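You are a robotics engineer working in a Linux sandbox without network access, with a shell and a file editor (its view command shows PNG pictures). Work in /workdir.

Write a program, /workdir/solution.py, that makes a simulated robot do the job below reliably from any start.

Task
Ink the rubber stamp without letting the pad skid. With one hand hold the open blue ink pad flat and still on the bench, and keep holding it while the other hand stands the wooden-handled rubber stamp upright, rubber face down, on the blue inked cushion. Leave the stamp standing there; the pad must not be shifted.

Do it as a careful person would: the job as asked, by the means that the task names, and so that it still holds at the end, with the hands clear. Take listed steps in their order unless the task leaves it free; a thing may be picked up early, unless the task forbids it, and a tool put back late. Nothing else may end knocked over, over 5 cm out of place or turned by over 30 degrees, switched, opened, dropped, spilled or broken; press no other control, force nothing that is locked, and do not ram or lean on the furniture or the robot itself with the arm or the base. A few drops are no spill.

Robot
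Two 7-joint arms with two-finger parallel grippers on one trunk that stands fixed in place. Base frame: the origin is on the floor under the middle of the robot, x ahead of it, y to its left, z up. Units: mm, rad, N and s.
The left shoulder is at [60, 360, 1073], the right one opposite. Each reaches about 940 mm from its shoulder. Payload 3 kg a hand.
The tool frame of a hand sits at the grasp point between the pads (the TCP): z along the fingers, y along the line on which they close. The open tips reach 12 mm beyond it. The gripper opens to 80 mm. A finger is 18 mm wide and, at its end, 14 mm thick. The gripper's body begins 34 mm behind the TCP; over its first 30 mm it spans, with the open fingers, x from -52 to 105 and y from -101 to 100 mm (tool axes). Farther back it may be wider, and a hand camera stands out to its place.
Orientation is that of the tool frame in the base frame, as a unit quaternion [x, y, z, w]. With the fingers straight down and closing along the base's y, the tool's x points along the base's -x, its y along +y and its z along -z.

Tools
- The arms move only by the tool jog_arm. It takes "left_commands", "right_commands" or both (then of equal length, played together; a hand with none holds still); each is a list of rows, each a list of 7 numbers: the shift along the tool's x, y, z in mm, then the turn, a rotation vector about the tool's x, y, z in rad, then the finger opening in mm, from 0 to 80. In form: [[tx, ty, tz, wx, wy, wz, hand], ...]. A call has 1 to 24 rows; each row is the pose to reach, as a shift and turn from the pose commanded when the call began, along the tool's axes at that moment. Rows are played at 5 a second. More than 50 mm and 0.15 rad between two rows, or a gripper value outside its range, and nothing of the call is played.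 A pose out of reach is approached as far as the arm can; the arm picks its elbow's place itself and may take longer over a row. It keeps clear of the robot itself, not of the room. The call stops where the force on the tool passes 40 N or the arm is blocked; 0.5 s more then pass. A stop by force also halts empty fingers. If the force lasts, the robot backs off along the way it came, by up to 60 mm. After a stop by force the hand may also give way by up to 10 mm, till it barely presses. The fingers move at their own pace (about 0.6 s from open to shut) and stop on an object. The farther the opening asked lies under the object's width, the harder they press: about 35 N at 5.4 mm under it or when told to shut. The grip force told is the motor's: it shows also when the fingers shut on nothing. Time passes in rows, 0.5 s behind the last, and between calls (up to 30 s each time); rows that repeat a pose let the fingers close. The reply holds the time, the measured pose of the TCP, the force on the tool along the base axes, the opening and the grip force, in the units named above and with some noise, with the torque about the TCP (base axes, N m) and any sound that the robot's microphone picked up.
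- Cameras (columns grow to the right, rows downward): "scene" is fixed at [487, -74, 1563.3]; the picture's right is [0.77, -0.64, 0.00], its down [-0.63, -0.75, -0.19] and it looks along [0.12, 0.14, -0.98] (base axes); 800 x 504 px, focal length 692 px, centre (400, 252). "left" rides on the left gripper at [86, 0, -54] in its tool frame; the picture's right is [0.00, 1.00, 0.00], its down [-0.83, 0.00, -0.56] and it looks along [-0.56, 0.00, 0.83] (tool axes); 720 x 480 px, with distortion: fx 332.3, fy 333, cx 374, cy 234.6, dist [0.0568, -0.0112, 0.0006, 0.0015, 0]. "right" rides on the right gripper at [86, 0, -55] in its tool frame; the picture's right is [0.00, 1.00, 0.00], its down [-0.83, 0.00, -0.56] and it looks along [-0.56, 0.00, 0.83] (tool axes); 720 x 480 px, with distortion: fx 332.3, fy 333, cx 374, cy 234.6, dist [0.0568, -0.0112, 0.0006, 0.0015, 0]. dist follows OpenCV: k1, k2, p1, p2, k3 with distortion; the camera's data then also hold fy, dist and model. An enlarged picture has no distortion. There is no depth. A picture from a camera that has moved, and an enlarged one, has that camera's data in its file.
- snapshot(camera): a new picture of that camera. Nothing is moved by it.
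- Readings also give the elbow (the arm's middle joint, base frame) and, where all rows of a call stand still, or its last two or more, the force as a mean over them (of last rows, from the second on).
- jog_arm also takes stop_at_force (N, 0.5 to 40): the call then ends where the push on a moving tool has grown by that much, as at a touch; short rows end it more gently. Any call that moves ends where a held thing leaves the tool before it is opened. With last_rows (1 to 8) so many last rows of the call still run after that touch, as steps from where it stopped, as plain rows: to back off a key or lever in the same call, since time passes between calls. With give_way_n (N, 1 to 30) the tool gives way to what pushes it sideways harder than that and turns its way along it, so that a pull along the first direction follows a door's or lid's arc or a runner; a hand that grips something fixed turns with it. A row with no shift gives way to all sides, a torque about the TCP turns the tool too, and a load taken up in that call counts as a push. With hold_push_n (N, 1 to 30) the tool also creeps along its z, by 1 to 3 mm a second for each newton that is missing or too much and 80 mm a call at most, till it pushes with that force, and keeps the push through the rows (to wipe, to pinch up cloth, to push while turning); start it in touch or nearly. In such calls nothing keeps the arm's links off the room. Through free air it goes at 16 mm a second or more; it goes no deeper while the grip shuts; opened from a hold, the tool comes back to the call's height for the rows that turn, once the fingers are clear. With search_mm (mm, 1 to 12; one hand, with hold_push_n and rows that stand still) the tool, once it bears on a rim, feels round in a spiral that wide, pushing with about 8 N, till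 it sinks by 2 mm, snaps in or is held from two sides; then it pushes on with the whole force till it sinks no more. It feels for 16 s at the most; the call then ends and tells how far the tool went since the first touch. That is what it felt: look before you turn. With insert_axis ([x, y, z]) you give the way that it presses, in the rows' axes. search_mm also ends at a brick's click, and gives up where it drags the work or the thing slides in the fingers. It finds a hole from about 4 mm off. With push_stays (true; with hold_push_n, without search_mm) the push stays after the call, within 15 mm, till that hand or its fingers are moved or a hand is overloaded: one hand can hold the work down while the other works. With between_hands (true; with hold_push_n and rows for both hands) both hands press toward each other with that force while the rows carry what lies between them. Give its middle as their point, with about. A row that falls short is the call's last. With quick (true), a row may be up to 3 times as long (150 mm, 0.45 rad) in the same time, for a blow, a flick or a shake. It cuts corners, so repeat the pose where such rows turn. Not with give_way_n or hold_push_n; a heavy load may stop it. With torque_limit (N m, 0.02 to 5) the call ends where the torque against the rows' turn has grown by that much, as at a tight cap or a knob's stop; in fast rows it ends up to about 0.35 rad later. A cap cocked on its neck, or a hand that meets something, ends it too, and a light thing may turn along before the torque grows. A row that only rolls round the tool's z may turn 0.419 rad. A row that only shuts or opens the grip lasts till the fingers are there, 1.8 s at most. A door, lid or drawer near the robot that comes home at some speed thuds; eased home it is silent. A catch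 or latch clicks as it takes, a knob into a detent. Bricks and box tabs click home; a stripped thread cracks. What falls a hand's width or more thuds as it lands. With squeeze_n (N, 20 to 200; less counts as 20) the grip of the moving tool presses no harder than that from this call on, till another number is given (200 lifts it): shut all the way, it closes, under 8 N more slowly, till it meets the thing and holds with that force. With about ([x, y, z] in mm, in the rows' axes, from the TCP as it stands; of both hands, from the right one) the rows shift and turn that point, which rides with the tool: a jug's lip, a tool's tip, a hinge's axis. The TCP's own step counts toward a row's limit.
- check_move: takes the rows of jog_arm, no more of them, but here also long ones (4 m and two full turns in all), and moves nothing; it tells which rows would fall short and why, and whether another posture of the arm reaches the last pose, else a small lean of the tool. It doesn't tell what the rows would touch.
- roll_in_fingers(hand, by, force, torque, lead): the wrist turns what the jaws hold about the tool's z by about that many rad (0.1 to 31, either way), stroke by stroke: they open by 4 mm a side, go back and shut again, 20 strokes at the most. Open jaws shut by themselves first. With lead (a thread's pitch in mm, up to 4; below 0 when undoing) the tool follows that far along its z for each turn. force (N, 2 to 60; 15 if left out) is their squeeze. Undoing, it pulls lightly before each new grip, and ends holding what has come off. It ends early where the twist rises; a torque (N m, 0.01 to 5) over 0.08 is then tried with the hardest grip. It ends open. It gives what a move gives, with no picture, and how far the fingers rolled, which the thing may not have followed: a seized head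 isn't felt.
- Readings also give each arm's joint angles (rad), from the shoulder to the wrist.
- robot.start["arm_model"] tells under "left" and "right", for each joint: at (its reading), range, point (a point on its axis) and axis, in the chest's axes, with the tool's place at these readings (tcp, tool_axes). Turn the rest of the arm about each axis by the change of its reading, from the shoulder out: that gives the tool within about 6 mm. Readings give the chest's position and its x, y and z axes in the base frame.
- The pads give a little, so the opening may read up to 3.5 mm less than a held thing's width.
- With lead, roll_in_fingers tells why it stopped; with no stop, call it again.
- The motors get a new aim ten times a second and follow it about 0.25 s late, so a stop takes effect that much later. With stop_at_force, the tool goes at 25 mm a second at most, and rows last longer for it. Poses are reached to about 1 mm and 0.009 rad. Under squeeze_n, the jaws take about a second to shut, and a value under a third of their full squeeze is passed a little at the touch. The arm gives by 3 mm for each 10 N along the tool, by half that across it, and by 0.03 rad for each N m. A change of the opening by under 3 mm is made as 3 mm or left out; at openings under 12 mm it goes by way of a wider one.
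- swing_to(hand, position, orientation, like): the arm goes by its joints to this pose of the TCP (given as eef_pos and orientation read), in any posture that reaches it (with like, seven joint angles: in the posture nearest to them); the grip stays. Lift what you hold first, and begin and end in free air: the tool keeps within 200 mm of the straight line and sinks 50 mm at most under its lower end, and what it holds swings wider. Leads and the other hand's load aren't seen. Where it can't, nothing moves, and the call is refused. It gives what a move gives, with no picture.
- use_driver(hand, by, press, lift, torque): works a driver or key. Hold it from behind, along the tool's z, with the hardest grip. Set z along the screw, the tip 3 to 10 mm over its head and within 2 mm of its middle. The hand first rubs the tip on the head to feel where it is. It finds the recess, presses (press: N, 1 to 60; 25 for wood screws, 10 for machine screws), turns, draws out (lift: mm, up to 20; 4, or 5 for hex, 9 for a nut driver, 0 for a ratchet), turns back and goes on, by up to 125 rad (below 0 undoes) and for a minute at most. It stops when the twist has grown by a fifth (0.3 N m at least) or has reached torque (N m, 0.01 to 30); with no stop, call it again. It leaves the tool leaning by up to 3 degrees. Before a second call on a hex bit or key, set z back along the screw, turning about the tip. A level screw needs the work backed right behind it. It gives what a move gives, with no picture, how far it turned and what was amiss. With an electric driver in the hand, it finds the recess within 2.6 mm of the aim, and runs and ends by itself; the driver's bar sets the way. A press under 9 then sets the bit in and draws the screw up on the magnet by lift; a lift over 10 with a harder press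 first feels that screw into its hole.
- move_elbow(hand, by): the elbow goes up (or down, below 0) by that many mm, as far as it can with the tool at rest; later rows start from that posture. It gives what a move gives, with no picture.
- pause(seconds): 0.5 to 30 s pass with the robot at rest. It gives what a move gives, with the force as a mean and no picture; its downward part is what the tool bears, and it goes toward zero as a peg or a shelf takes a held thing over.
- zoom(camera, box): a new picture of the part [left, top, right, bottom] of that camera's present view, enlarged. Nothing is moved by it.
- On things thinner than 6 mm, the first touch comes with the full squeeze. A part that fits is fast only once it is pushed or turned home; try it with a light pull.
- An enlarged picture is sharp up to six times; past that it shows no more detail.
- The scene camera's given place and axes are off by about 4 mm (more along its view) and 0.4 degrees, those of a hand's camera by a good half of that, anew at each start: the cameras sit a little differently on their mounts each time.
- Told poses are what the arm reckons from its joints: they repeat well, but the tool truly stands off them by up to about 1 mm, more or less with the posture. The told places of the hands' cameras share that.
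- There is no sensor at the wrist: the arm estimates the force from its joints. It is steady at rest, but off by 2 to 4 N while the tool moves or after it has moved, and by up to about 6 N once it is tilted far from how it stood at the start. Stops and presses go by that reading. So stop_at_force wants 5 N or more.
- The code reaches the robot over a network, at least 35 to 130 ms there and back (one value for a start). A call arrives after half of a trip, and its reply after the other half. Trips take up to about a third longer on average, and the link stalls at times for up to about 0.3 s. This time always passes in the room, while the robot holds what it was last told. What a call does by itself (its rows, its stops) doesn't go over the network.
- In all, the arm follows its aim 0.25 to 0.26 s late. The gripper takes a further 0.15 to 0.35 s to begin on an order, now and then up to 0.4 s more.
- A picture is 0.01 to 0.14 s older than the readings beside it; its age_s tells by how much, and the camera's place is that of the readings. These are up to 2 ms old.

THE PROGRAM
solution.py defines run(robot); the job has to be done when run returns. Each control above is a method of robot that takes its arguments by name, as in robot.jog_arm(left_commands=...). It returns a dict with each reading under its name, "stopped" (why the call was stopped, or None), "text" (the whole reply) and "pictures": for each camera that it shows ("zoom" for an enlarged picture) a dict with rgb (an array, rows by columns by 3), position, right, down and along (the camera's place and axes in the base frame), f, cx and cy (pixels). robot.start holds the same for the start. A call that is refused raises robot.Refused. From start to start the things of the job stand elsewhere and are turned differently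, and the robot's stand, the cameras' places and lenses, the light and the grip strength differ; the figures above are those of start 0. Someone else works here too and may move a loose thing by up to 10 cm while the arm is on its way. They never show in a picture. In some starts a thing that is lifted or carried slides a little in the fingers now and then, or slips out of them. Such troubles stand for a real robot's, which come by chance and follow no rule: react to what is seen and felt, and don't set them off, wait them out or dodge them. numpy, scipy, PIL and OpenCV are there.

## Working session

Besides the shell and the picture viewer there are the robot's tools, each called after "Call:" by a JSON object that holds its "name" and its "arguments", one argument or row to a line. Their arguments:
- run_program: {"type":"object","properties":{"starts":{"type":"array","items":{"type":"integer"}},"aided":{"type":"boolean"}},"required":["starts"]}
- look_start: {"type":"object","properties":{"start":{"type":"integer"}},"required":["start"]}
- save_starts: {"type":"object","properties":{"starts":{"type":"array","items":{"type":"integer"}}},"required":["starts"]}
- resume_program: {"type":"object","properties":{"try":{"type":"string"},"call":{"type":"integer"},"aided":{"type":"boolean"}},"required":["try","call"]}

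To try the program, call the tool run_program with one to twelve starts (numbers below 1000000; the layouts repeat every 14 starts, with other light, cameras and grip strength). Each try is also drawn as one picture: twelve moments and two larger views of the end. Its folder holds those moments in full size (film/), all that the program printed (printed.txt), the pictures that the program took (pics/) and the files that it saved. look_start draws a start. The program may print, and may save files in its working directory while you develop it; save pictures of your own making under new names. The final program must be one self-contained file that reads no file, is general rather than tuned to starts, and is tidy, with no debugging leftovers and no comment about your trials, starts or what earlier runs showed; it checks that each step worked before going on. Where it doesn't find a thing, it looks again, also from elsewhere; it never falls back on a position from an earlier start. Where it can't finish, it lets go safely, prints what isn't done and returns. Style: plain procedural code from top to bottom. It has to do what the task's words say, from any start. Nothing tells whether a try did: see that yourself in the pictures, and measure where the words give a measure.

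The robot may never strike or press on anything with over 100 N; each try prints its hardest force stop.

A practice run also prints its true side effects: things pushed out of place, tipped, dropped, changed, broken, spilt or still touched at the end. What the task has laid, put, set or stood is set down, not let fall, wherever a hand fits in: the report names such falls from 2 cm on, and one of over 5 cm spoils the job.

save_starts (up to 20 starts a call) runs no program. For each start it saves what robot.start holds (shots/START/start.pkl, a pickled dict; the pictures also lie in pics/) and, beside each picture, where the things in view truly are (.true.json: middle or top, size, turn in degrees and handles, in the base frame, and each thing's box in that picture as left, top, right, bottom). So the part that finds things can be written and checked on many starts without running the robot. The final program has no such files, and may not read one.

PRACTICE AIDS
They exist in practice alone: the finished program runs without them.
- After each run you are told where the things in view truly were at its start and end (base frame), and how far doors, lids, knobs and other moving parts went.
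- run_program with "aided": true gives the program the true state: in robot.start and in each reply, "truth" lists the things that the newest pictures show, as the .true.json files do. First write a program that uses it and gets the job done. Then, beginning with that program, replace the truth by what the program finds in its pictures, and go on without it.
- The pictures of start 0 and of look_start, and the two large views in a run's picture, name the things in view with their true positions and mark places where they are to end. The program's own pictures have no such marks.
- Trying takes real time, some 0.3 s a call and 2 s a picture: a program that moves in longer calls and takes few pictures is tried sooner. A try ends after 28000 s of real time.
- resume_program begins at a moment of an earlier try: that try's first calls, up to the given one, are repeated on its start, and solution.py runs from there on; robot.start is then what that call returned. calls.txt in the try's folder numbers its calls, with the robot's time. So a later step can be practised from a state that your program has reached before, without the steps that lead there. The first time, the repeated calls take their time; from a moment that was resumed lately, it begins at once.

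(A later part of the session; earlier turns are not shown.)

View /workdir/pics/a.png

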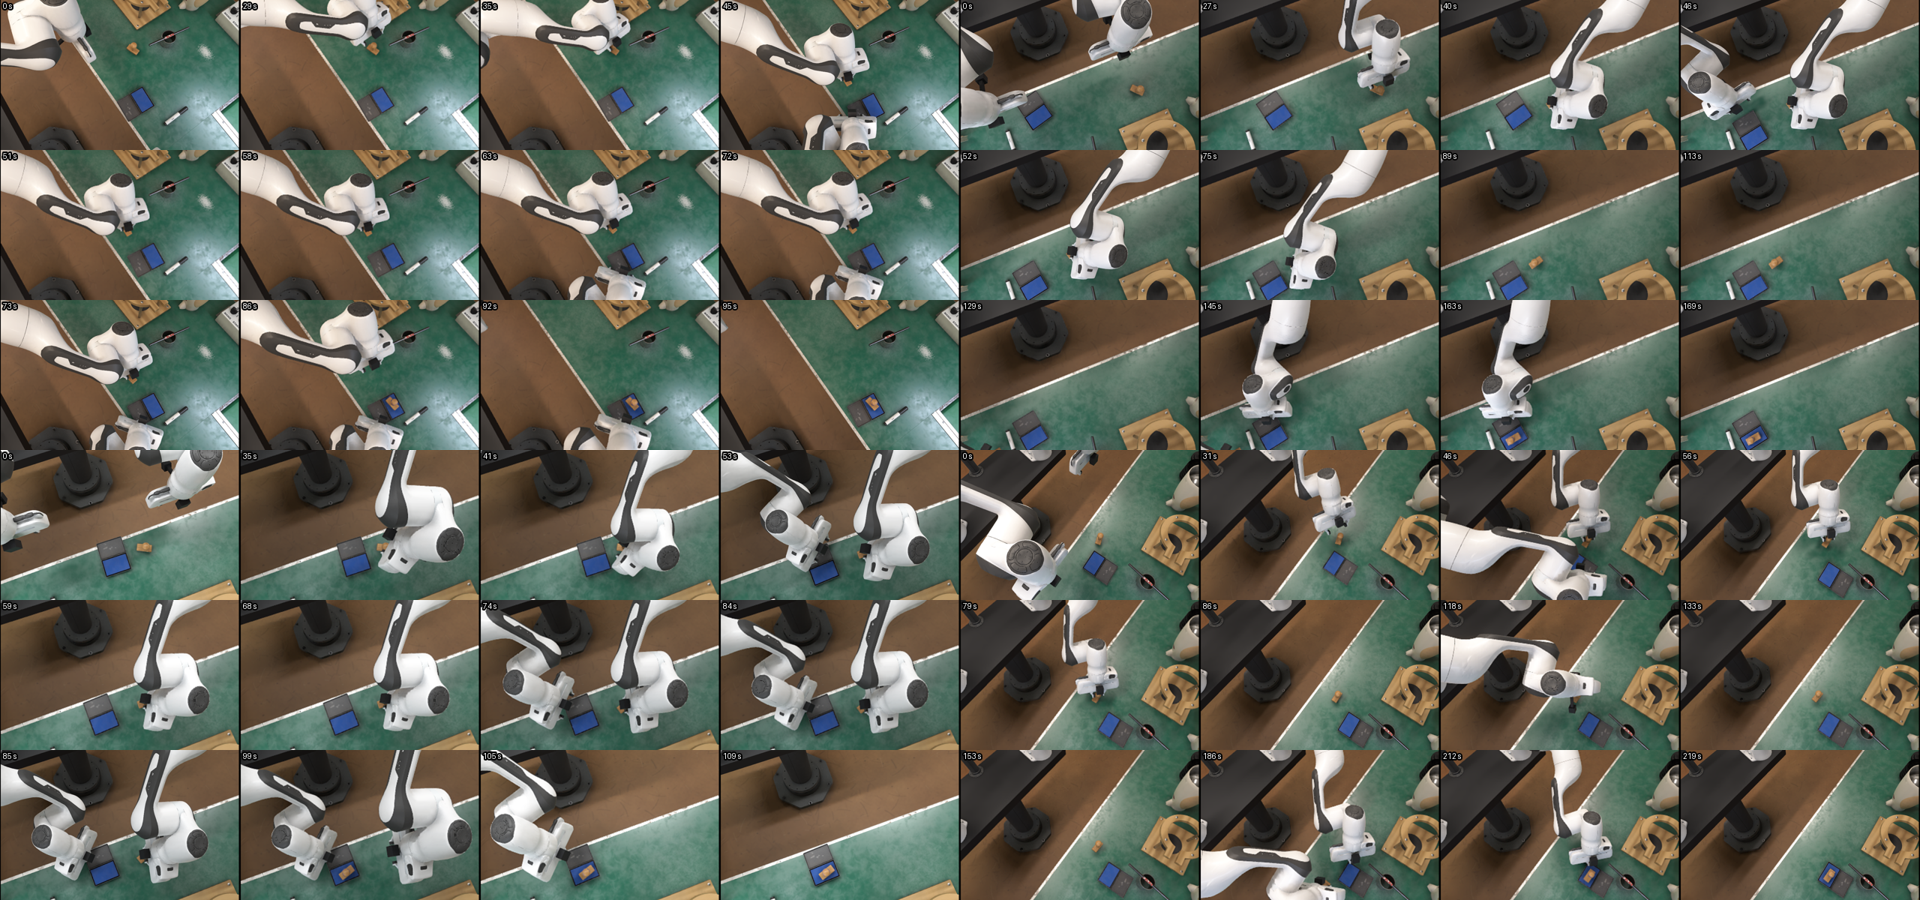

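View /workdir/pics/b.png

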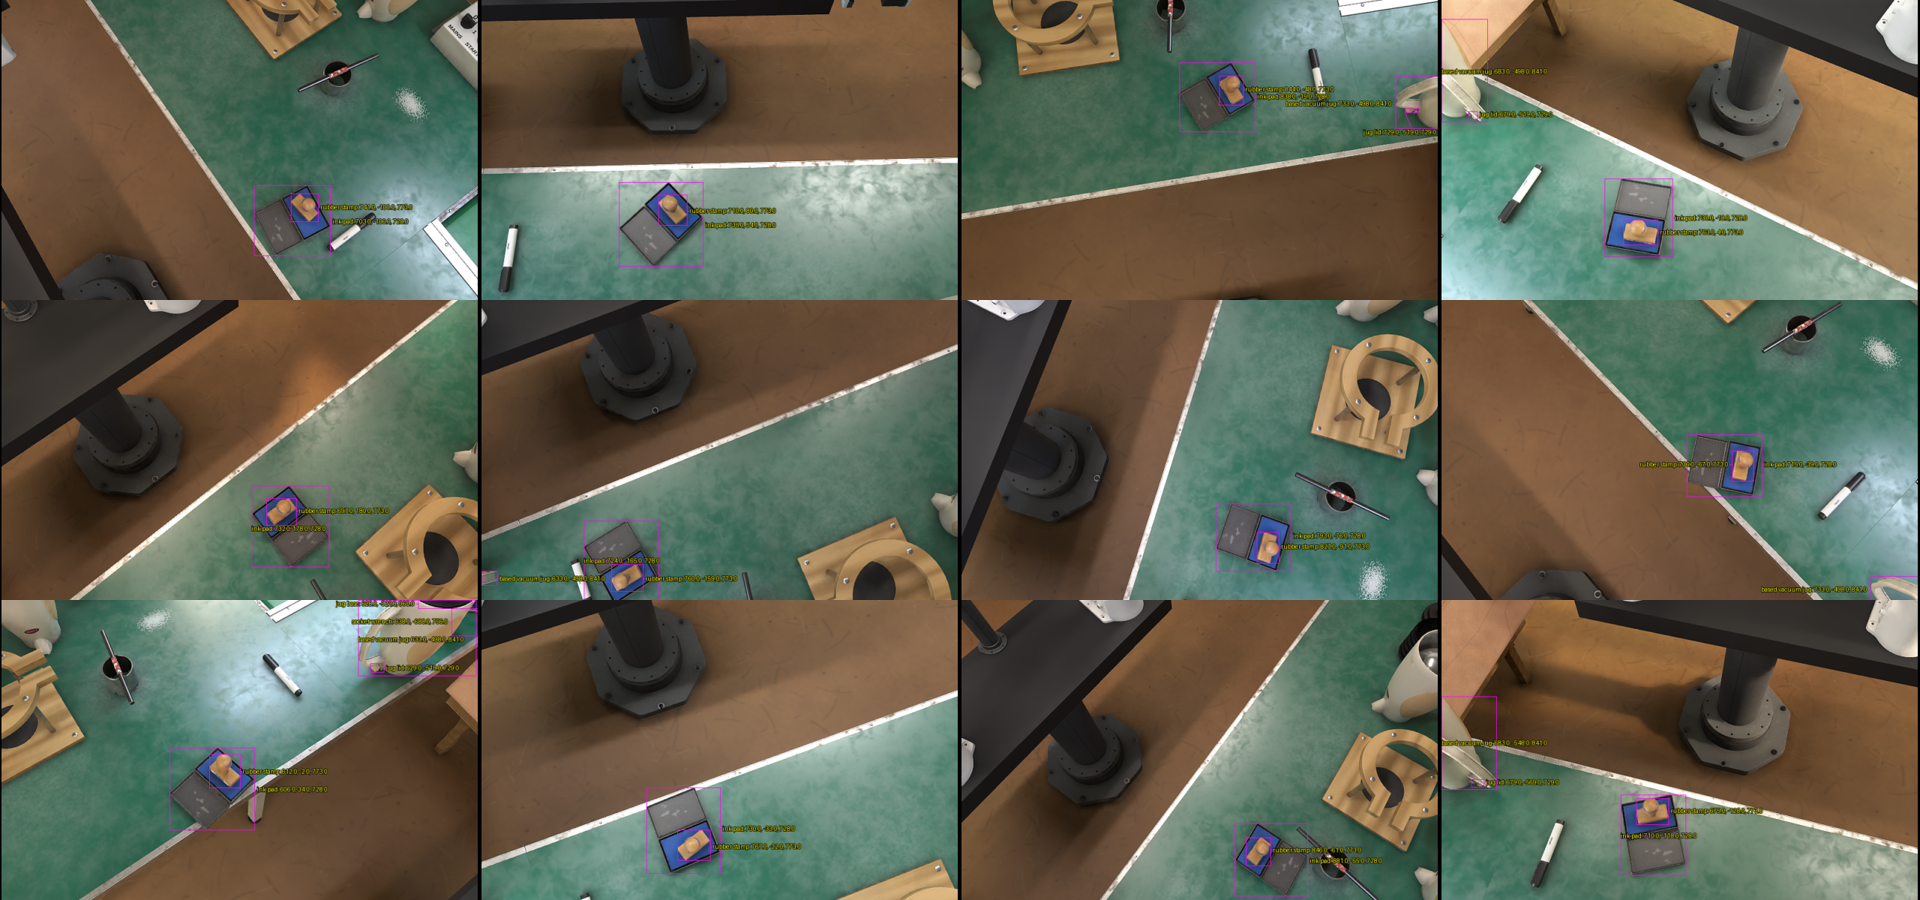

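Call:
{"name": "run_program", "arguments": {
  "starts": [172,173,174,175,176,177,178,179,180,181,182,183]
}}

```text
start 172: the program ran to its end; ended at 120 s after 49 calls; force stops 0; side effects: none; picture: runs/053_start172/film.png
truly, at the start (base frame, mm): ink pad middle [710.0, -72.0, 728.0], turned -23.0 degrees; rubber stamp middle [647.0, 147.0, 759.0], turned 170.0 degrees; ink pad top [696.0, -105.0, 734.0], turned -23.0 degrees; marker pen middle [750.0, -260.0, 729.0], turned 0.0 degrees; based vacuum jug middle [633.0, -498.0, 841.0], turned 78.0 degrees; jug lid middle [629.0, -519.0, 729.0], turned to 0.0 degrees (shut 0.0, open 70.0)
truly, at the end (base frame, mm): ink pad middle [639.0, -25.0, 728.0], turned -26.0 degrees; rubber stamp middle [620.0, -59.0, 773.0], turned 154.0 degrees; ink pad top [623.0, -58.0, 734.0], turned -26.0 degrees; jug base middle [628.0, -522.0, 960.0], turned 78.0 degrees; based vacuum jug middle [633.0, -498.0, 841.0], turned 78.0 degrees; jug lid middle [629.0, -519.0, 729.0], turned to 0.0 degrees (shut 0.0, open 70.0); socket wrench middle [638.0, -688.0, 756.0], turned -136.0 degrees
truly, parts that move: jug lid turns from 0 (shut) to 70 (open) degrees: 0 at the start, 0 to 0 on the way, 0 at the end
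Setback: the pad isn't where it was
Done: the stamp stands on the cushion.

start 173: the program ran to its end; ended at 93 s after 42 calls; force stops 0; side effects: none; picture: runs/053_start173/film.png
truly, at the start (base frame, mm): ink pad middle [770.0, -71.0, 728.0], turned 113.0 degrees; rubber stamp middle [760.0, 218.0, 759.0], turned 158.0 degrees; ink pad top [803.0, -57.0, 734.0], turned 113.0 degrees; marker pen middle [800.0, -310.0, 729.0], turned 0.0 degrees; based vacuum jug middle [683.0, -548.0, 841.0], turned 78.0 degrees; jug lid middle [679.0, -569.0, 729.0], turned to 0.0 degrees (shut 0.0, open 70.0)
truly, at the end (base frame, mm): ink pad middle [771.0, -71.0, 728.0], turned 114.0 degrees; rubber stamp middle [800.0, -47.0, 773.0], turned 113.0 degrees; ink pad top [804.0, -56.0, 734.0], turned 114.0 degrees; jug base middle [678.0, -572.0, 960.0], turned 78.0 degrees; based vacuum jug middle [683.0, -548.0, 841.0], turned 78.0 degrees; jug lid middle [679.0, -569.0, 729.0], turned to 0.0 degrees (shut 0.0, open 70.0)
truly, parts that move: jug lid turns from 0 (shut) to 70 (open) degrees: 0 at the start, 0 to 0 on the way, 0 at the end
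Done: the stamp stands on the cushion.

start 174: the program ran to its end; ended at 87 s after 38 calls; force stops 0; side effects: none; picture: runs/053_start174/film.png
truly, at the start (base frame, mm): ink pad middle [680.0, -55.0, 728.0], turned 85.0 degrees; rubber stamp middle [832.0, 172.0, 759.0], turned 108.0 degrees; ink pad top [716.0, -58.0, 734.0], turned 85.0 degrees; marker pen middle [800.0, -210.0, 729.0], turned 0.0 degrees; based vacuum jug middle [683.0, -448.0, 841.0], turned 78.0 degrees; jug lid middle [679.0, -469.0, 729.0], turned to 0.0 degrees (shut 0.0, open 70.0)
truly, at the end (base frame, mm): ink pad middle [681.0, -55.0, 728.0], turned 85.0 degrees; rubber stamp middle [717.0, -58.0, 773.0], turned 85.0 degrees; ink pad top [717.0, -58.0, 734.0], turned 85.0 degrees; jug base middle [678.0, -472.0, 960.0], turned 78.0 degrees; based vacuum jug middle [683.0, -448.0, 841.0], turned 78.0 degrees; jug lid middle [679.0, -469.0, 729.0], turned to 0.0 degrees (shut 0.0, open 70.0); socket wrench middle [688.0, -638.0, 756.0], turned -136.0 degrees
truly, parts that move: jug lid turns from 0 (shut) to 70 (open) degrees: 0 at the start, 0 to 0 on the way, 0 at the end
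Done: the stamp stands on the cushion.

start 175: the program ran to its end; ended at 112 s after 53 calls; force stops 0; side effects: none; picture: runs/053_start175/film.png
truly, at the start (base frame, mm): ink pad middle [735.0, 54.0, 728.0], turned -137.0 degrees; rubber stamp middle [665.0, 294.0, 759.0], turned -148.0 degrees; ink pad top [710.0, 80.0, 734.0], turned -137.0 degrees; marker pen middle [800.0, -260.0, 729.0], turned 0.0 degrees; based vacuum jug middle [683.0, -498.0, 841.0], turned 78.0 degrees; jug lid middle [679.0, -519.0, 729.0], turned to 0.0 degrees (shut 0.0, open 70.0)
truly, at the end (base frame, mm): ink pad middle [779.0, 0.0, 728.0], turned -136.0 degrees; rubber stamp middle [753.0, 25.0, 773.0], turned -136.0 degrees; ink pad top [754.0, 26.0, 734.0], turned -136.0 degrees; jug base middle [678.0, -522.0, 960.0], turned 78.0 degrees; based vacuum jug middle [683.0, -498.0, 841.0], turned 78.0 degrees; jug lid middle [679.0, -519.0, 729.0], turned to 0.0 degrees (shut 0.0, open 70.0)
truly, parts that move: jug lid turns from 0 (shut) to 70 (open) degrees: 0 at the start, 0 to 0 on the way, 0 at the end
Setback: the pad isn't where it was
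Done: the stamp stands on the cushion.

start 176: the program ran to its end; ended at 469 s after 145 calls; force stops 0; side effects: none; picture: runs/053_start176/film.png
truly, at the start (base frame, mm): ink pad middle [837.0, -14.0, 728.0], turned 21.0 degrees; rubber stamp middle [748.0, 164.0, 759.0], turned 130.0 degrees; ink pad top [850.0, -48.0, 734.0], turned 21.0 degrees; marker pen middle [850.0, -260.0, 729.0], turned 0.0 degrees; based vacuum jug middle [733.0, -498.0, 841.0], turned 78.0 degrees
truly, at the end (base frame, mm): ink pad middle [838.0, -15.0, 728.0], turned 21.0 degrees; rubber stamp middle [841.0, -53.0, 773.0], turned -158.0 degrees; ink pad top [852.0, -48.0, 734.0], turned 21.0 degrees; jug base middle [728.0, -522.0, 960.0], turned 78.0 degrees; based vacuum jug middle [733.0, -498.0, 841.0], turned 78.0 degrees; jug lid middle [729.0, -519.0, 729.0], turned to 0.0 degrees (shut 0.0, open 70.0)
truly, parts that move: jug lid turns from 0 (shut) to 70 (open) degrees: 0 at the start, 0 to 0 on the way, 0 at the end
Setback: the stamp isn't between the fingers
Setback: the stamp isn't where it was
Setback: the stamp isn't between the fingers
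Setback: the stamp isn't between the fingers
Done: the stamp stands on the cushion.

start 177: the program ran to its end; ended at 132 s after 55 calls; force stops 0; side effects: none; picture: runs/053_start177/film.png
truly, at the start (base frame, mm): ink pad middle [729.0, -18.0, 728.0], turned 107.0 degrees; rubber stamp middle [681.0, 209.0, 759.0], turned 120.0 degrees; ink pad top [764.0, -7.0, 734.0], turned 107.0 degrees; marker pen middle [800.0, -260.0, 729.0], turned 0.0 degrees; based vacuum jug middle [683.0, -498.0, 841.0], turned 78.0 degrees; jug lid middle [679.0, -519.0, 729.0], turned to 0.0 degrees (shut 0.0, open 70.0)
truly, at the end (base frame, mm): ink pad middle [730.0, -18.0, 728.0], turned 107.0 degrees; rubber stamp middle [766.0, -6.0, 773.0], turned 109.0 degrees; ink pad top [765.0, -7.0, 734.0], turned 107.0 degrees; jug base middle [678.0, -522.0, 960.0], turned 78.0 degrees; based vacuum jug middle [683.0, -498.0, 841.0], turned 78.0 degrees; jug lid middle [679.0, -519.0, 729.0], turned to 0.0 degrees (shut 0.0, open 70.0)
truly, parts that move: jug lid turns from 0 (shut) to 70 (open) degrees: 0 at the start, 0 to 0 on the way, 0 at the end
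Setback: the stamp isn't between the fingers
Done: the stamp stands on the cushion.

start 178: the program ran to its end; ended at 183 s after 62 calls; force stops 0; side effects: none; picture: runs/053_start178/film.png
truly, at the start (base frame, mm): ink pad middle [731.0, 178.0, 728.0], turned -93.0 degrees; rubber stamp middle [596.0, 242.0, 759.0], turned -70.0 degrees; ink pad top [695.0, 180.0, 734.0], turned -93.0 degrees; marker pen middle [750.0, -210.0, 729.0], turned 0.0 degrees
truly, at the end (base frame, mm): ink pad middle [732.0, 178.0, 728.0], turned -93.0 degrees; rubber stamp middle [699.0, 180.0, 773.0], turned -93.0 degrees; ink pad top [696.0, 180.0, 734.0], turned -93.0 degrees; jug base middle [628.0, -472.0, 960.0], turned 78.0 degrees; based vacuum jug middle [633.0, -448.0, 841.0], turned 78.0 degrees; jug lid middle [629.0, -469.0, 729.0], turned to 0.0 degrees (shut 0.0, open 70.0); socket wrench middle [638.0, -638.0, 756.0], turned -136.0 degrees
truly, parts that move: jug lid turns from 0 (shut) to 70 (open) degrees: 0 at the start, 0 to 0 on the way, 0 at the end
Setback: the stamp isn't between the fingers
Setback: the stamp isn't between the fingers
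Done: the stamp stands on the cushion.

start 179: the program ran to its end; ended at 82 s after 36 calls; force stops 0; side effects: none; picture: runs/053_start179/film.png
truly, at the start (base frame, mm): ink pad middle [646.0, -117.0, 728.0], turned 104.0 degrees; rubber stamp middle [739.0, 348.0, 759.0], turned -138.0 degrees; ink pad top [681.0, -109.0, 734.0], turned 104.0 degrees; marker pen middle [750.0, -260.0, 729.0], turned 0.0 degrees; based vacuum jug middle [633.0, -498.0, 841.0], turned 78.0 degrees; baseless vacuum jug middle [942.0, 592.0, 841.0], turned 30.0 degrees; socket wrench middle [950.0, 60.0, 756.0], turned -10.0 degrees; jug lid middle [629.0, -519.0, 729.0], turned to 0.0 degrees (shut 0.0, open 70.0)
truly, at the end (base frame, mm): ink pad middle [646.0, -117.0, 728.0], turned 104.0 degrees; rubber stamp middle [683.0, -109.0, 773.0], turned 103.0 degrees; ink pad top [681.0, -108.0, 734.0], turned 104.0 degrees; jug base middle [628.0, -522.0, 960.0], turned 78.0 degrees; based vacuum jug middle [633.0, -498.0, 841.0], turned 78.0 degrees; jug lid middle [629.0, -519.0, 729.0], turned to 0.0 degrees (shut 0.0, open 70.0); socket wrench middle [638.0, -688.0, 756.0], turned -136.0 degrees
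truly, parts that move: jug lid turns from 0 (shut) to 70 (open) degrees: 0 at the start, 0 to 0 on the way, 0 at the end
Done: the stamp stands on the cushion.

start 180: the program ran to its end; ended at 101 s after 38 calls; force stops 0; side effects: none; picture: runs/053_start180/film.png
truly, at the start (base frame, mm): ink pad middle [792.0, -76.0, 728.0], turned 86.0 degrees; rubber stamp middle [619.0, 197.0, 759.0], turned 3.0 degrees; ink pad top [828.0, -78.0, 734.0], turned 86.0 degrees; jug base middle [628.0, -522.0, 960.0], turned 78.0 degrees; based vacuum jug middle [633.0, -498.0, 841.0], turned 78.0 degrees; marker pen middle [750.0, -260.0, 729.0], turned 0.0 degrees; jug lid middle [629.0, -519.0, 729.0], turned to 0.0 degrees (shut 0.0, open 70.0)
truly, at the end (base frame, mm): ink pad middle [793.0, -77.0, 728.0], turned 87.0 degrees; rubber stamp middle [826.0, -80.0, 773.0], turned 81.0 degrees; ink pad top [829.0, -79.0, 734.0], turned 87.0 degrees; jug base middle [628.0, -522.0, 960.0], turned 78.0 degrees; based vacuum jug middle [633.0, -498.0, 841.0], turned 78.0 degrees; jug lid middle [629.0, -519.0, 729.0], turned to 0.0 degrees (shut 0.0, open 70.0); socket wrench middle [638.0, -688.0, 756.0], turned -136.0 degrees
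truly, parts that move: jug lid turns from 0 (shut) to 70 (open) degrees: 0 at the start, 0 to 0 on the way, 0 at the end
Done: the stamp stands on the cushion.

start 181: the program ran to its end; ended at 90 s after 37 calls; force stops 0; side effects: none; picture: runs/053_start181/film.png
truly, at the start (base frame, mm): ink pad middle [714.0, -38.0, 728.0], turned 34.0 degrees; rubber stamp middle [725.0, 104.0, 759.0], turned 11.0 degrees; ink pad top [735.0, -68.0, 734.0], turned 34.0 degrees; based vacuum jug middle [733.0, -498.0, 841.0], turned 78.0 degrees; marker pen middle [850.0, -260.0, 729.0], turned 0.0 degrees
truly, at the end (base frame, mm): ink pad middle [715.0, -39.0, 728.0], turned 35.0 degrees; rubber stamp middle [734.0, -69.0, 773.0], turned 32.0 degrees; ink pad top [736.0, -68.0, 734.0], turned 35.0 degrees; jug base middle [728.0, -522.0, 960.0], turned 78.0 degrees; based vacuum jug middle [733.0, -498.0, 841.0], turned 78.0 degrees; jug lid middle [729.0, -519.0, 729.0], turned to 0.0 degrees (shut 0.0, open 70.0)
truly, parts that move: jug lid turns from 0 (shut) to 70 (open) degrees: 0 at the start, 0 to 0 on the way, 0 at the end
Done: the stamp stands on the cushion.

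start 182: the program ran to its end; ended at 109 s after 53 calls; force stops 0; side effects: none; picture: runs/053_start182/film.png
truly, at the start (base frame, mm): ink pad middle [605.0, 35.0, 728.0], turned 11.0 degrees; rubber stamp middle [762.0, 11.0, 759.0], turned 49.0 degrees; ink pad top [612.0, -1.0, 734.0], turned 11.0 degrees; marker pen middle [750.0, -260.0, 729.0], turned 0.0 degrees; jug base middle [628.0, -522.0, 960.0], turned 78.0 degrees; based vacuum jug middle [633.0, -498.0, 841.0], turned 78.0 degrees; jug lid middle [629.0, -519.0, 729.0], turned to 0.0 degrees (shut 0.0, open 70.0)
truly, at the end (base frame, mm): ink pad middle [665.0, 99.0, 728.0], turned 13.0 degrees; rubber stamp middle [674.0, 61.0, 773.0], turned 13.0 degrees; ink pad top [674.0, 64.0, 734.0], turned 13.0 degrees; jug base middle [628.0, -522.0, 960.0], turned 78.0 degrees; based vacuum jug middle [633.0, -498.0, 841.0], turned 78.0 degrees; jug lid middle [629.0, -519.0, 729.0], turned to 0.0 degrees (shut 0.0, open 70.0); socket wrench middle [638.0, -688.0, 756.0], turned -136.0 degrees
truly, parts that move: jug lid turns from 0 (shut) to 70 (open) degrees: 0 at the start, 0 to 0 on the way, 0 at the end
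Setback: the pad isn't where it was
Done: the stamp stands on the cushion.

start 183: the program ran to its end; ended at 118 s after 54 calls; force stops 0; side effects: none; picture: runs/053_start183/film.png
truly, at the start (base frame, mm): ink pad middle [715.0, 26.0, 728.0], turned 88.0 degrees; rubber stamp middle [726.0, 158.0, 759.0], turned 64.0 degrees; ink pad top [751.0, 25.0, 734.0], turned 88.0 degrees; based vacuum jug middle [733.0, -498.0, 841.0], turned 78.0 degrees; marker pen middle [850.0, -260.0, 729.0], turned 0.0 degrees; jug lid middle [729.0, -519.0, 729.0], turned to 0.0 degrees (shut 0.0, open 70.0)
truly, at the end (base frame, mm): ink pad middle [722.0, -33.0, 728.0], turned 87.0 degrees; rubber stamp middle [758.0, -24.0, 773.0], turned 104.0 degrees; ink pad top [758.0, -35.0, 734.0], turned 87.0 degrees; jug base middle [728.0, -522.0, 960.0], turned 78.0 degrees; based vacuum jug middle [733.0, -498.0, 841.0], turned 78.0 degrees; jug lid middle [729.0, -519.0, 729.0], turned to 0.0 degrees (shut 0.0, open 70.0)
truly, parts that move: jug lid turns from 0 (shut) to 70 (open) degrees: 0 at the start, 0 to 0 on the way, 0 at the end
Setback: the pad isn't where it was
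Done: the stamp stands on the cushion.
```

Call:
{"name": "run_program", "arguments": {
  "starts": [184,185,186,187,188,189,190,191,192,193,194,195]
}}

```text
start 184: the program ran to its end; ended at 88 s after 36 calls; force stops 0; side effects: none; picture: runs/054_start184/film.png
truly, at the start (base frame, mm): ink pad middle [790.0, -49.0, 728.0], turned -89.0 degrees; rubber stamp middle [706.0, 73.0, 759.0], turned -74.0 degrees; ink pad top [754.0, -50.0, 734.0], turned -89.0 degrees; jug base middle [678.0, -572.0, 960.0], turned 78.0 degrees; marker pen middle [800.0, -310.0, 729.0], turned 0.0 degrees; based vacuum jug middle [683.0, -548.0, 841.0], turned 78.0 degrees
truly, at the end (base frame, mm): ink pad middle [790.0, -49.0, 728.0], turned -89.0 degrees; rubber stamp middle [753.0, -40.0, 773.0], turned -88.0 degrees; ink pad top [754.0, -49.0, 734.0], turned -89.0 degrees; jug base middle [678.0, -572.0, 960.0], turned 78.0 degrees; based vacuum jug middle [683.0, -548.0, 841.0], turned 78.0 degrees; jug lid middle [679.0, -569.0, 729.0], turned to 0.0 degrees (shut 0.0, open 70.0)
truly, parts that move: jug lid turns from 0 (shut) to 70 (open) degrees: 0 at the start, 0 to 0 on the way, 0 at the end
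Done: the stamp stands on the cushion.

start 185: the program ran to its end; ended at 93 s after 41 calls; force stops 0; side effects: none; picture: runs/054_start185/film.png
truly, at the start (base frame, mm): ink pad middle [709.0, -118.0, 728.0], turned -64.0 degrees; rubber stamp middle [678.0, 46.0, 759.0], turned -130.0 degrees; ink pad top [676.0, -134.0, 734.0], turned -64.0 degrees; based vacuum jug middle [683.0, -548.0, 841.0], turned 78.0 degrees; marker pen middle [800.0, -310.0, 729.0], turned 0.0 degrees; jug lid middle [679.0, -569.0, 729.0], turned to 0.0 degrees (shut 0.0, open 70.0)
truly, at the end (base frame, mm): ink pad middle [710.0, -118.0, 728.0], turned -64.0 degrees; rubber stamp middle [676.0, -127.0, 773.0], turned -63.0 degrees; ink pad top [678.0, -134.0, 734.0], turned -64.0 degrees; jug base middle [678.0, -572.0, 960.0], turned 78.0 degrees; based vacuum jug middle [683.0, -548.0, 841.0], turned 78.0 degrees; jug lid middle [679.0, -569.0, 729.0], turned to 0.0 degrees (shut 0.0, open 70.0)
truly, parts that move: jug lid turns from 0 (shut) to 70 (open) degrees: 0 at the start, 0 to 0 on the way, 0 at the end
Done: the stamp stands on the cushion.

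start 186: the program ran to its end; ended at 93 s after 36 calls; force stops 0; side effects: none; picture: runs/054_start186/film.png
truly, at the start (base frame, mm): ink pad middle [710.0, -72.0, 728.0], turned -23.0 degrees; rubber stamp middle [647.0, 147.0, 759.0], turned 170.0 degrees; ink pad top [696.0, -105.0, 734.0], turned -23.0 degrees; jug base middle [628.0, -522.0, 960.0], turned 78.0 degrees; based vacuum jug middle [633.0, -498.0, 841.0], turned 78.0 degrees; marker pen middle [750.0, -260.0, 729.0], turned 0.0 degrees; jug lid middle [629.0, -519.0, 729.0], turned to 0.0 degrees (shut 0.0, open 70.0)
truly, at the end (base frame, mm): ink pad middle [712.0, -73.0, 728.0], turned -23.0 degrees; rubber stamp middle [696.0, -107.0, 773.0], turned 156.0 degrees; ink pad top [697.0, -106.0, 734.0], turned -23.0 degrees; jug base middle [628.0, -522.0, 960.0], turned 78.0 degrees; based vacuum jug middle [633.0, -498.0, 841.0], turned 78.0 degrees; jug lid middle [629.0, -519.0, 729.0], turned to 0.0 degrees (shut 0.0, open 70.0); socket wrench middle [638.0, -688.0, 756.0], turned -136.0 degrees
truly, parts that move: jug lid turns from 0 (shut) to 70 (open) degrees: 0 at the start, 0 to 0 on the way, 0 at the end
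Done: the stamp stands on the cushion.

start 187: the program ran to its end; ended at 160 s after 69 calls; force stops 0; side effects: none; picture: runs/054_start187/film.png
truly, at the start (base frame, mm): ink pad middle [770.0, -71.0, 728.0], turned 114.0 degrees; rubber stamp middle [760.0, 218.0, 759.0], turned 158.0 degrees; ink pad top [803.0, -57.0, 734.0], turned 114.0 degrees; marker pen middle [800.0, -310.0, 729.0], turned 0.0 degrees; based vacuum jug middle [683.0, -548.0, 841.0], turned 78.0 degrees
truly, at the end (base frame, mm): ink pad middle [750.0, -133.0, 728.0], turned 110.0 degrees; rubber stamp middle [781.0, -113.0, 773.0], turned 110.0 degrees; ink pad top [784.0, -121.0, 734.0], turned 110.0 degrees; jug base middle [678.0, -572.0, 960.0], turned 78.0 degrees; based vacuum jug middle [683.0, -548.0, 841.0], turned 78.0 degrees; jug lid middle [679.0, -569.0, 729.0], turned to 0.0 degrees (shut 0.0, open 70.0)
truly, parts that move: jug lid turns from 0 (shut) to 70 (open) degrees: 0 at the start, 0 to 0 on the way, 0 at the end
Setback: the stamp isn't between the fingers
Setback: the pad isn't where it was
Done: the stamp stands on the cushion.

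start 188: the program ran to its end; ended at 218 s after 81 calls; force stops 0; side effects: none; picture: runs/054_start188/film.png
truly, at the start (base frame, mm): ink pad middle [680.0, -55.0, 728.0], turned 85.0 degrees; rubber stamp middle [832.0, 172.0, 759.0], turned 108.0 degrees; ink pad top [716.0, -58.0, 734.0], turned 85.0 degrees; jug base middle [678.0, -472.0, 960.0], turned 78.0 degrees; based vacuum jug middle [683.0, -448.0, 841.0], turned 78.0 degrees; jug lid middle [679.0, -469.0, 729.0], turned to 0.0 degrees (shut 0.0, open 70.0); marker pen middle [800.0, -210.0, 729.0], turned 0.0 degrees; socket wrench middle [688.0, -638.0, 756.0], turned -136.0 degrees
truly, at the end (base frame, mm): ink pad middle [680.0, -54.0, 728.0], turned 85.0 degrees; rubber stamp middle [717.0, -48.0, 773.0], turned 83.0 degrees; ink pad top [716.0, -57.0, 734.0], turned 85.0 degrees; jug base middle [678.0, -472.0, 960.0], turned 78.0 degrees; based vacuum jug middle [683.0, -448.0, 841.0], turned 78.0 degrees; jug lid middle [679.0, -469.0, 729.0], turned to 0.0 degrees (shut 0.0, open 70.0); socket wrench middle [688.0, -638.0, 756.0], turned -136.0 degrees
truly, parts that move: jug lid turns from 0 (shut) to 70 (open) degrees: 0 at the start, 0 to 0 on the way, 0 at the end
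Setback: the stamp isn't between the fingers
Setback: the stamp isn't between the fingers
Done: the stamp stands on the cushion.

start 189: the program ran to its end; ended at 118 s after 53 calls; force stops 0; side effects: none; picture: runs/054_start189/film.png
truly, at the start (base frame, mm): ink pad middle [735.0, 54.0, 728.0], turned -137.0 degrees; rubber stamp middle [665.0, 294.0, 759.0], turned -148.0 degrees; ink pad top [710.0, 80.0, 734.0], turned -137.0 degrees; marker pen middle [800.0, -260.0, 729.0], turned 0.0 degrees; based vacuum jug middle [683.0, -498.0, 841.0], turned 78.0 degrees
truly, at the end (base frame, mm): ink pad middle [699.0, -22.0, 728.0], turned -131.0 degrees; rubber stamp middle [671.0, -1.0, 773.0], turned -131.0 degrees; ink pad top [672.0, 1.0, 734.0], turned -131.0 degrees; jug base middle [678.0, -522.0, 960.0], turned 78.0 degrees; based vacuum jug middle [683.0, -498.0, 841.0], turned 78.0 degrees; jug lid middle [679.0, -519.0, 729.0], turned to 0.0 degrees (shut 0.0, open 70.0)
truly, parts that move: jug lid turns from 0 (shut) to 70 (open) degrees: 0 at the start, 0 to 0 on the way, 0 at the end
Setback: the pad isn't where it was
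Done: the stamp stands on the cushion.

start 190: the program ran to its end; ended at 425 s after 127 calls; force stops 0; side effects: none; picture: runs/054_start190/film.png
truly, at the start (base frame, mm): ink pad middle [837.0, -14.0, 728.0], turned 21.0 degrees; rubber stamp middle [748.0, 164.0, 759.0], turned 130.0 degrees; ink pad top [850.0, -48.0, 734.0], turned 21.0 degrees; marker pen middle [850.0, -260.0, 729.0], turned 0.0 degrees; based vacuum jug middle [733.0, -498.0, 841.0], turned 78.0 degrees
truly, at the end (base frame, mm): ink pad middle [838.0, -15.0, 728.0], turned 21.0 degrees; rubber stamp middle [844.0, -51.0, 773.0], turned -157.0 degrees; ink pad top [852.0, -49.0, 734.0], turned 21.0 degrees; jug base middle [728.0, -522.0, 960.0], turned 78.0 degrees; based vacuum jug middle [733.0, -498.0, 841.0], turned 78.0 degrees; jug lid middle [729.0, -519.0, 729.0], turned to 0.0 degrees (shut 0.0, open 70.0)
truly, parts that move: jug lid turns from 0 (shut) to 70 (open) degrees: 0 at the start, 0 to 0 on the way, 0 at the end
Setback: the stamp isn't between the fingers
Setback: the stamp isn't where it was
Setback: the stamp isn't where it was
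Setback: the stamp isn't where it was
Setback: the stamp isn't where it was
Done: the stamp stands on the cushion.

start 191: the program ran to its end; ended at 88 s after 35 calls; force stops 0; side effects: none; picture: runs/054_start191/film.png
truly, at the start (base frame, mm): ink pad middle [729.0, -18.0, 728.0], turned 107.0 degrees; rubber stamp middle [681.0, 209.0, 759.0], turned 120.0 degrees; ink pad top [764.0, -7.0, 734.0], turned 107.0 degrees; marker pen middle [800.0, -260.0, 729.0], turned 0.0 degrees; based vacuum jug middle [683.0, -498.0, 841.0], turned 78.0 degrees
truly, at the end (base frame, mm): ink pad middle [729.0, -18.0, 728.0], turned 108.0 degrees; rubber stamp middle [758.0, -1.0, 773.0], turned 107.0 degrees; ink pad top [763.0, -7.0, 734.0], turned 108.0 degrees; jug base middle [678.0, -522.0, 960.0], turned 78.0 degrees; based vacuum jug middle [683.0, -498.0, 841.0], turned 78.0 degrees; jug lid middle [679.0, -519.0, 729.0], turned to 0.0 degrees (shut 0.0, open 70.0)
truly, parts that move: jug lid turns from 0 (shut) to 70 (open) degrees: 0 at the start, 0 to 0 on the way, 0 at the end
Done: the stamp stands on the cushion.

start 192: the program ran to its end; ended at 95 s after 41 calls; force stops 0; side effects: none; picture: runs/054_start192/film.png
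truly, at the start (base frame, mm): ink pad middle [731.0, 178.0, 728.0], turned -93.0 degrees; rubber stamp middle [596.0, 242.0, 759.0], turned -70.0 degrees; ink pad top [695.0, 180.0, 734.0], turned -93.0 degrees; marker pen middle [750.0, -210.0, 729.0], turned 0.0 degrees; jug base middle [628.0, -472.0, 960.0], turned 78.0 degrees; based vacuum jug middle [633.0, -448.0, 841.0], turned 78.0 degrees
truly, at the end (base frame, mm): ink pad middle [731.0, 178.0, 728.0], turned -93.0 degrees; rubber stamp middle [701.0, 177.0, 773.0], turned -96.0 degrees; ink pad top [695.0, 179.0, 734.0], turned -93.0 degrees; jug base middle [628.0, -472.0, 960.0], turned 78.0 degrees; based vacuum jug middle [633.0, -448.0, 841.0], turned 78.0 degrees; jug lid middle [629.0, -469.0, 729.0], turned to 0.0 degrees (shut 0.0, open 70.0); socket wrench middle [638.0, -638.0, 756.0], turned -136.0 degrees
truly, parts that move: jug lid turns from 0 (shut) to 70 (open) degrees: 0 at the start, 0 to 0 on the way, 0 at the end
Done: the stamp stands on the cushion.

start 193: the program ran to its end; ended at 93 s after 38 calls; force stops 0; side effects: none; picture: runs/054_start193/film.png
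truly, at the start (base frame, mm): ink pad middle [646.0, -117.0, 728.0], turned 104.0 degrees; rubber stamp middle [739.0, 348.0, 759.0], turned -138.0 degrees; ink pad top [681.0, -109.0, 734.0], turned 104.0 degrees; marker pen middle [750.0, -260.0, 729.0], turned 0.0 degrees; based vacuum jug middle [633.0, -498.0, 841.0], turned 78.0 degrees; baseless vacuum jug middle [942.0, 592.0, 841.0], turned 30.0 degrees
truly, at the end (base frame, mm): ink pad middle [648.0, -118.0, 728.0], turned 104.0 degrees; rubber stamp middle [681.0, -109.0, 773.0], turned -76.0 degrees; ink pad top [683.0, -109.0, 734.0], turned 104.0 degrees; jug base middle [628.0, -522.0, 960.0], turned 78.0 degrees; based vacuum jug middle [633.0, -498.0, 841.0], turned 78.0 degrees; jug lid middle [629.0, -519.0, 729.0], turned to 0.0 degrees (shut 0.0, open 70.0); socket wrench middle [638.0, -688.0, 756.0], turned -136.0 degrees
truly, parts that move: jug lid turns from 0 (shut) to 70 (open) degrees: 0 at the start, 0 to 0 on the way, 0 at the end
Done: the stamp stands on the cushion.

start 194: the program ran to its end; ended at 1219 s after 673 calls; force stops 0; side effects: none; picture: runs/054_start194/film.png
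truly, at the start (base frame, mm): ink pad middle [792.0, -76.0, 728.0], turned 87.0 degrees; rubber stamp middle [619.0, 197.0, 759.0], turned 4.0 degrees; ink pad top [828.0, -78.0, 734.0], turned 87.0 degrees; jug base middle [628.0, -522.0, 960.0], turned 78.0 degrees; based vacuum jug middle [633.0, -498.0, 841.0], turned 78.0 degrees; marker pen middle [750.0, -260.0, 729.0], turned 0.0 degrees; jug lid middle [629.0, -519.0, 729.0], turned to 0.0 degrees (shut 0.0, open 70.0); baseless vacuum jug middle [942.0, 592.0, 841.0], turned 30.0 degrees
truly, at the end (base frame, mm): ink pad middle [876.0, -118.0, 728.0], turned 79.0 degrees; rubber stamp middle [711.0, -105.0, 759.0], turned 92.0 degrees; ink pad top [912.0, -125.0, 734.0], turned 79.0 degrees; jug base middle [628.0, -522.0, 960.0], turned 78.0 degrees; based vacuum jug middle [633.0, -498.0, 841.0], turned 78.0 degrees; jug lid middle [629.0, -519.0, 729.0], turned to 0.0 degrees (shut 0.0, open 70.0); socket wrench middle [638.0, -688.0, 756.0], turned -136.0 degrees
truly, parts that move: jug lid turns from 0 (shut) to 70 (open) degrees: 0 at the start, 0 to 0 on the way, 0 at the end
Setback: the stamp isn't between the fingers
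Setback: the stamp isn't between the fingers
Setback: the stamp isn't between the fingers
Setback: the stamp isn't between the fingers
Setback: the stamp isn't between the fingers
Setback: the stamp isn't between the fingers
Setback: the stamp isn't between the fingers
Setback: the stamp isn't between the fingers
Setback: the stamp isn't between the fingers
Setback: the stamp isn't between the fingers
Setback: the stamp isn't between the fingers
Setback: the stamp isn't between the fingers
Setback: the stamp isn't between the fingers
Setback: the stamp isn't between the fingers
Setback: the stamp isn't between the fingers
Not done: the stamp has not been stood on the cushion of the held pad.

start 195: the program ran to its end; ended at 90 s after 41 calls; force stops 0; side effects: none; picture: runs/054_start195/film.png
truly, at the start (base frame, mm): ink pad middle [714.0, -38.0, 728.0], turned 34.0 degrees; rubber stamp middle [725.0, 104.0, 759.0], turned 11.0 degrees; ink pad top [735.0, -68.0, 734.0], turned 34.0 degrees; based vacuum jug middle [733.0, -498.0, 841.0], turned 78.0 degrees; marker pen middle [850.0, -260.0, 729.0], turned 0.0 degrees; jug lid middle [729.0, -519.0, 729.0], turned to 0.0 degrees (shut 0.0, open 70.0)
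truly, at the end (base frame, mm): ink pad middle [715.0, -39.0, 728.0], turned 34.0 degrees; rubber stamp middle [733.0, -67.0, 773.0], turned 34.0 degrees; ink pad top [736.0, -69.0, 734.0], turned 34.0 degrees; jug base middle [728.0, -522.0, 960.0], turned 78.0 degrees; based vacuum jug middle [733.0, -498.0, 841.0], turned 78.0 degrees; jug lid middle [729.0, -519.0, 729.0], turned to 0.0 degrees (shut 0.0, open 70.0)
truly, parts that move: jug lid turns from 0 (shut) to 70 (open) degrees: 0 at the start, 0 to 0 on the way, 0 at the end
Done: the stamp stands on the cushion.
```

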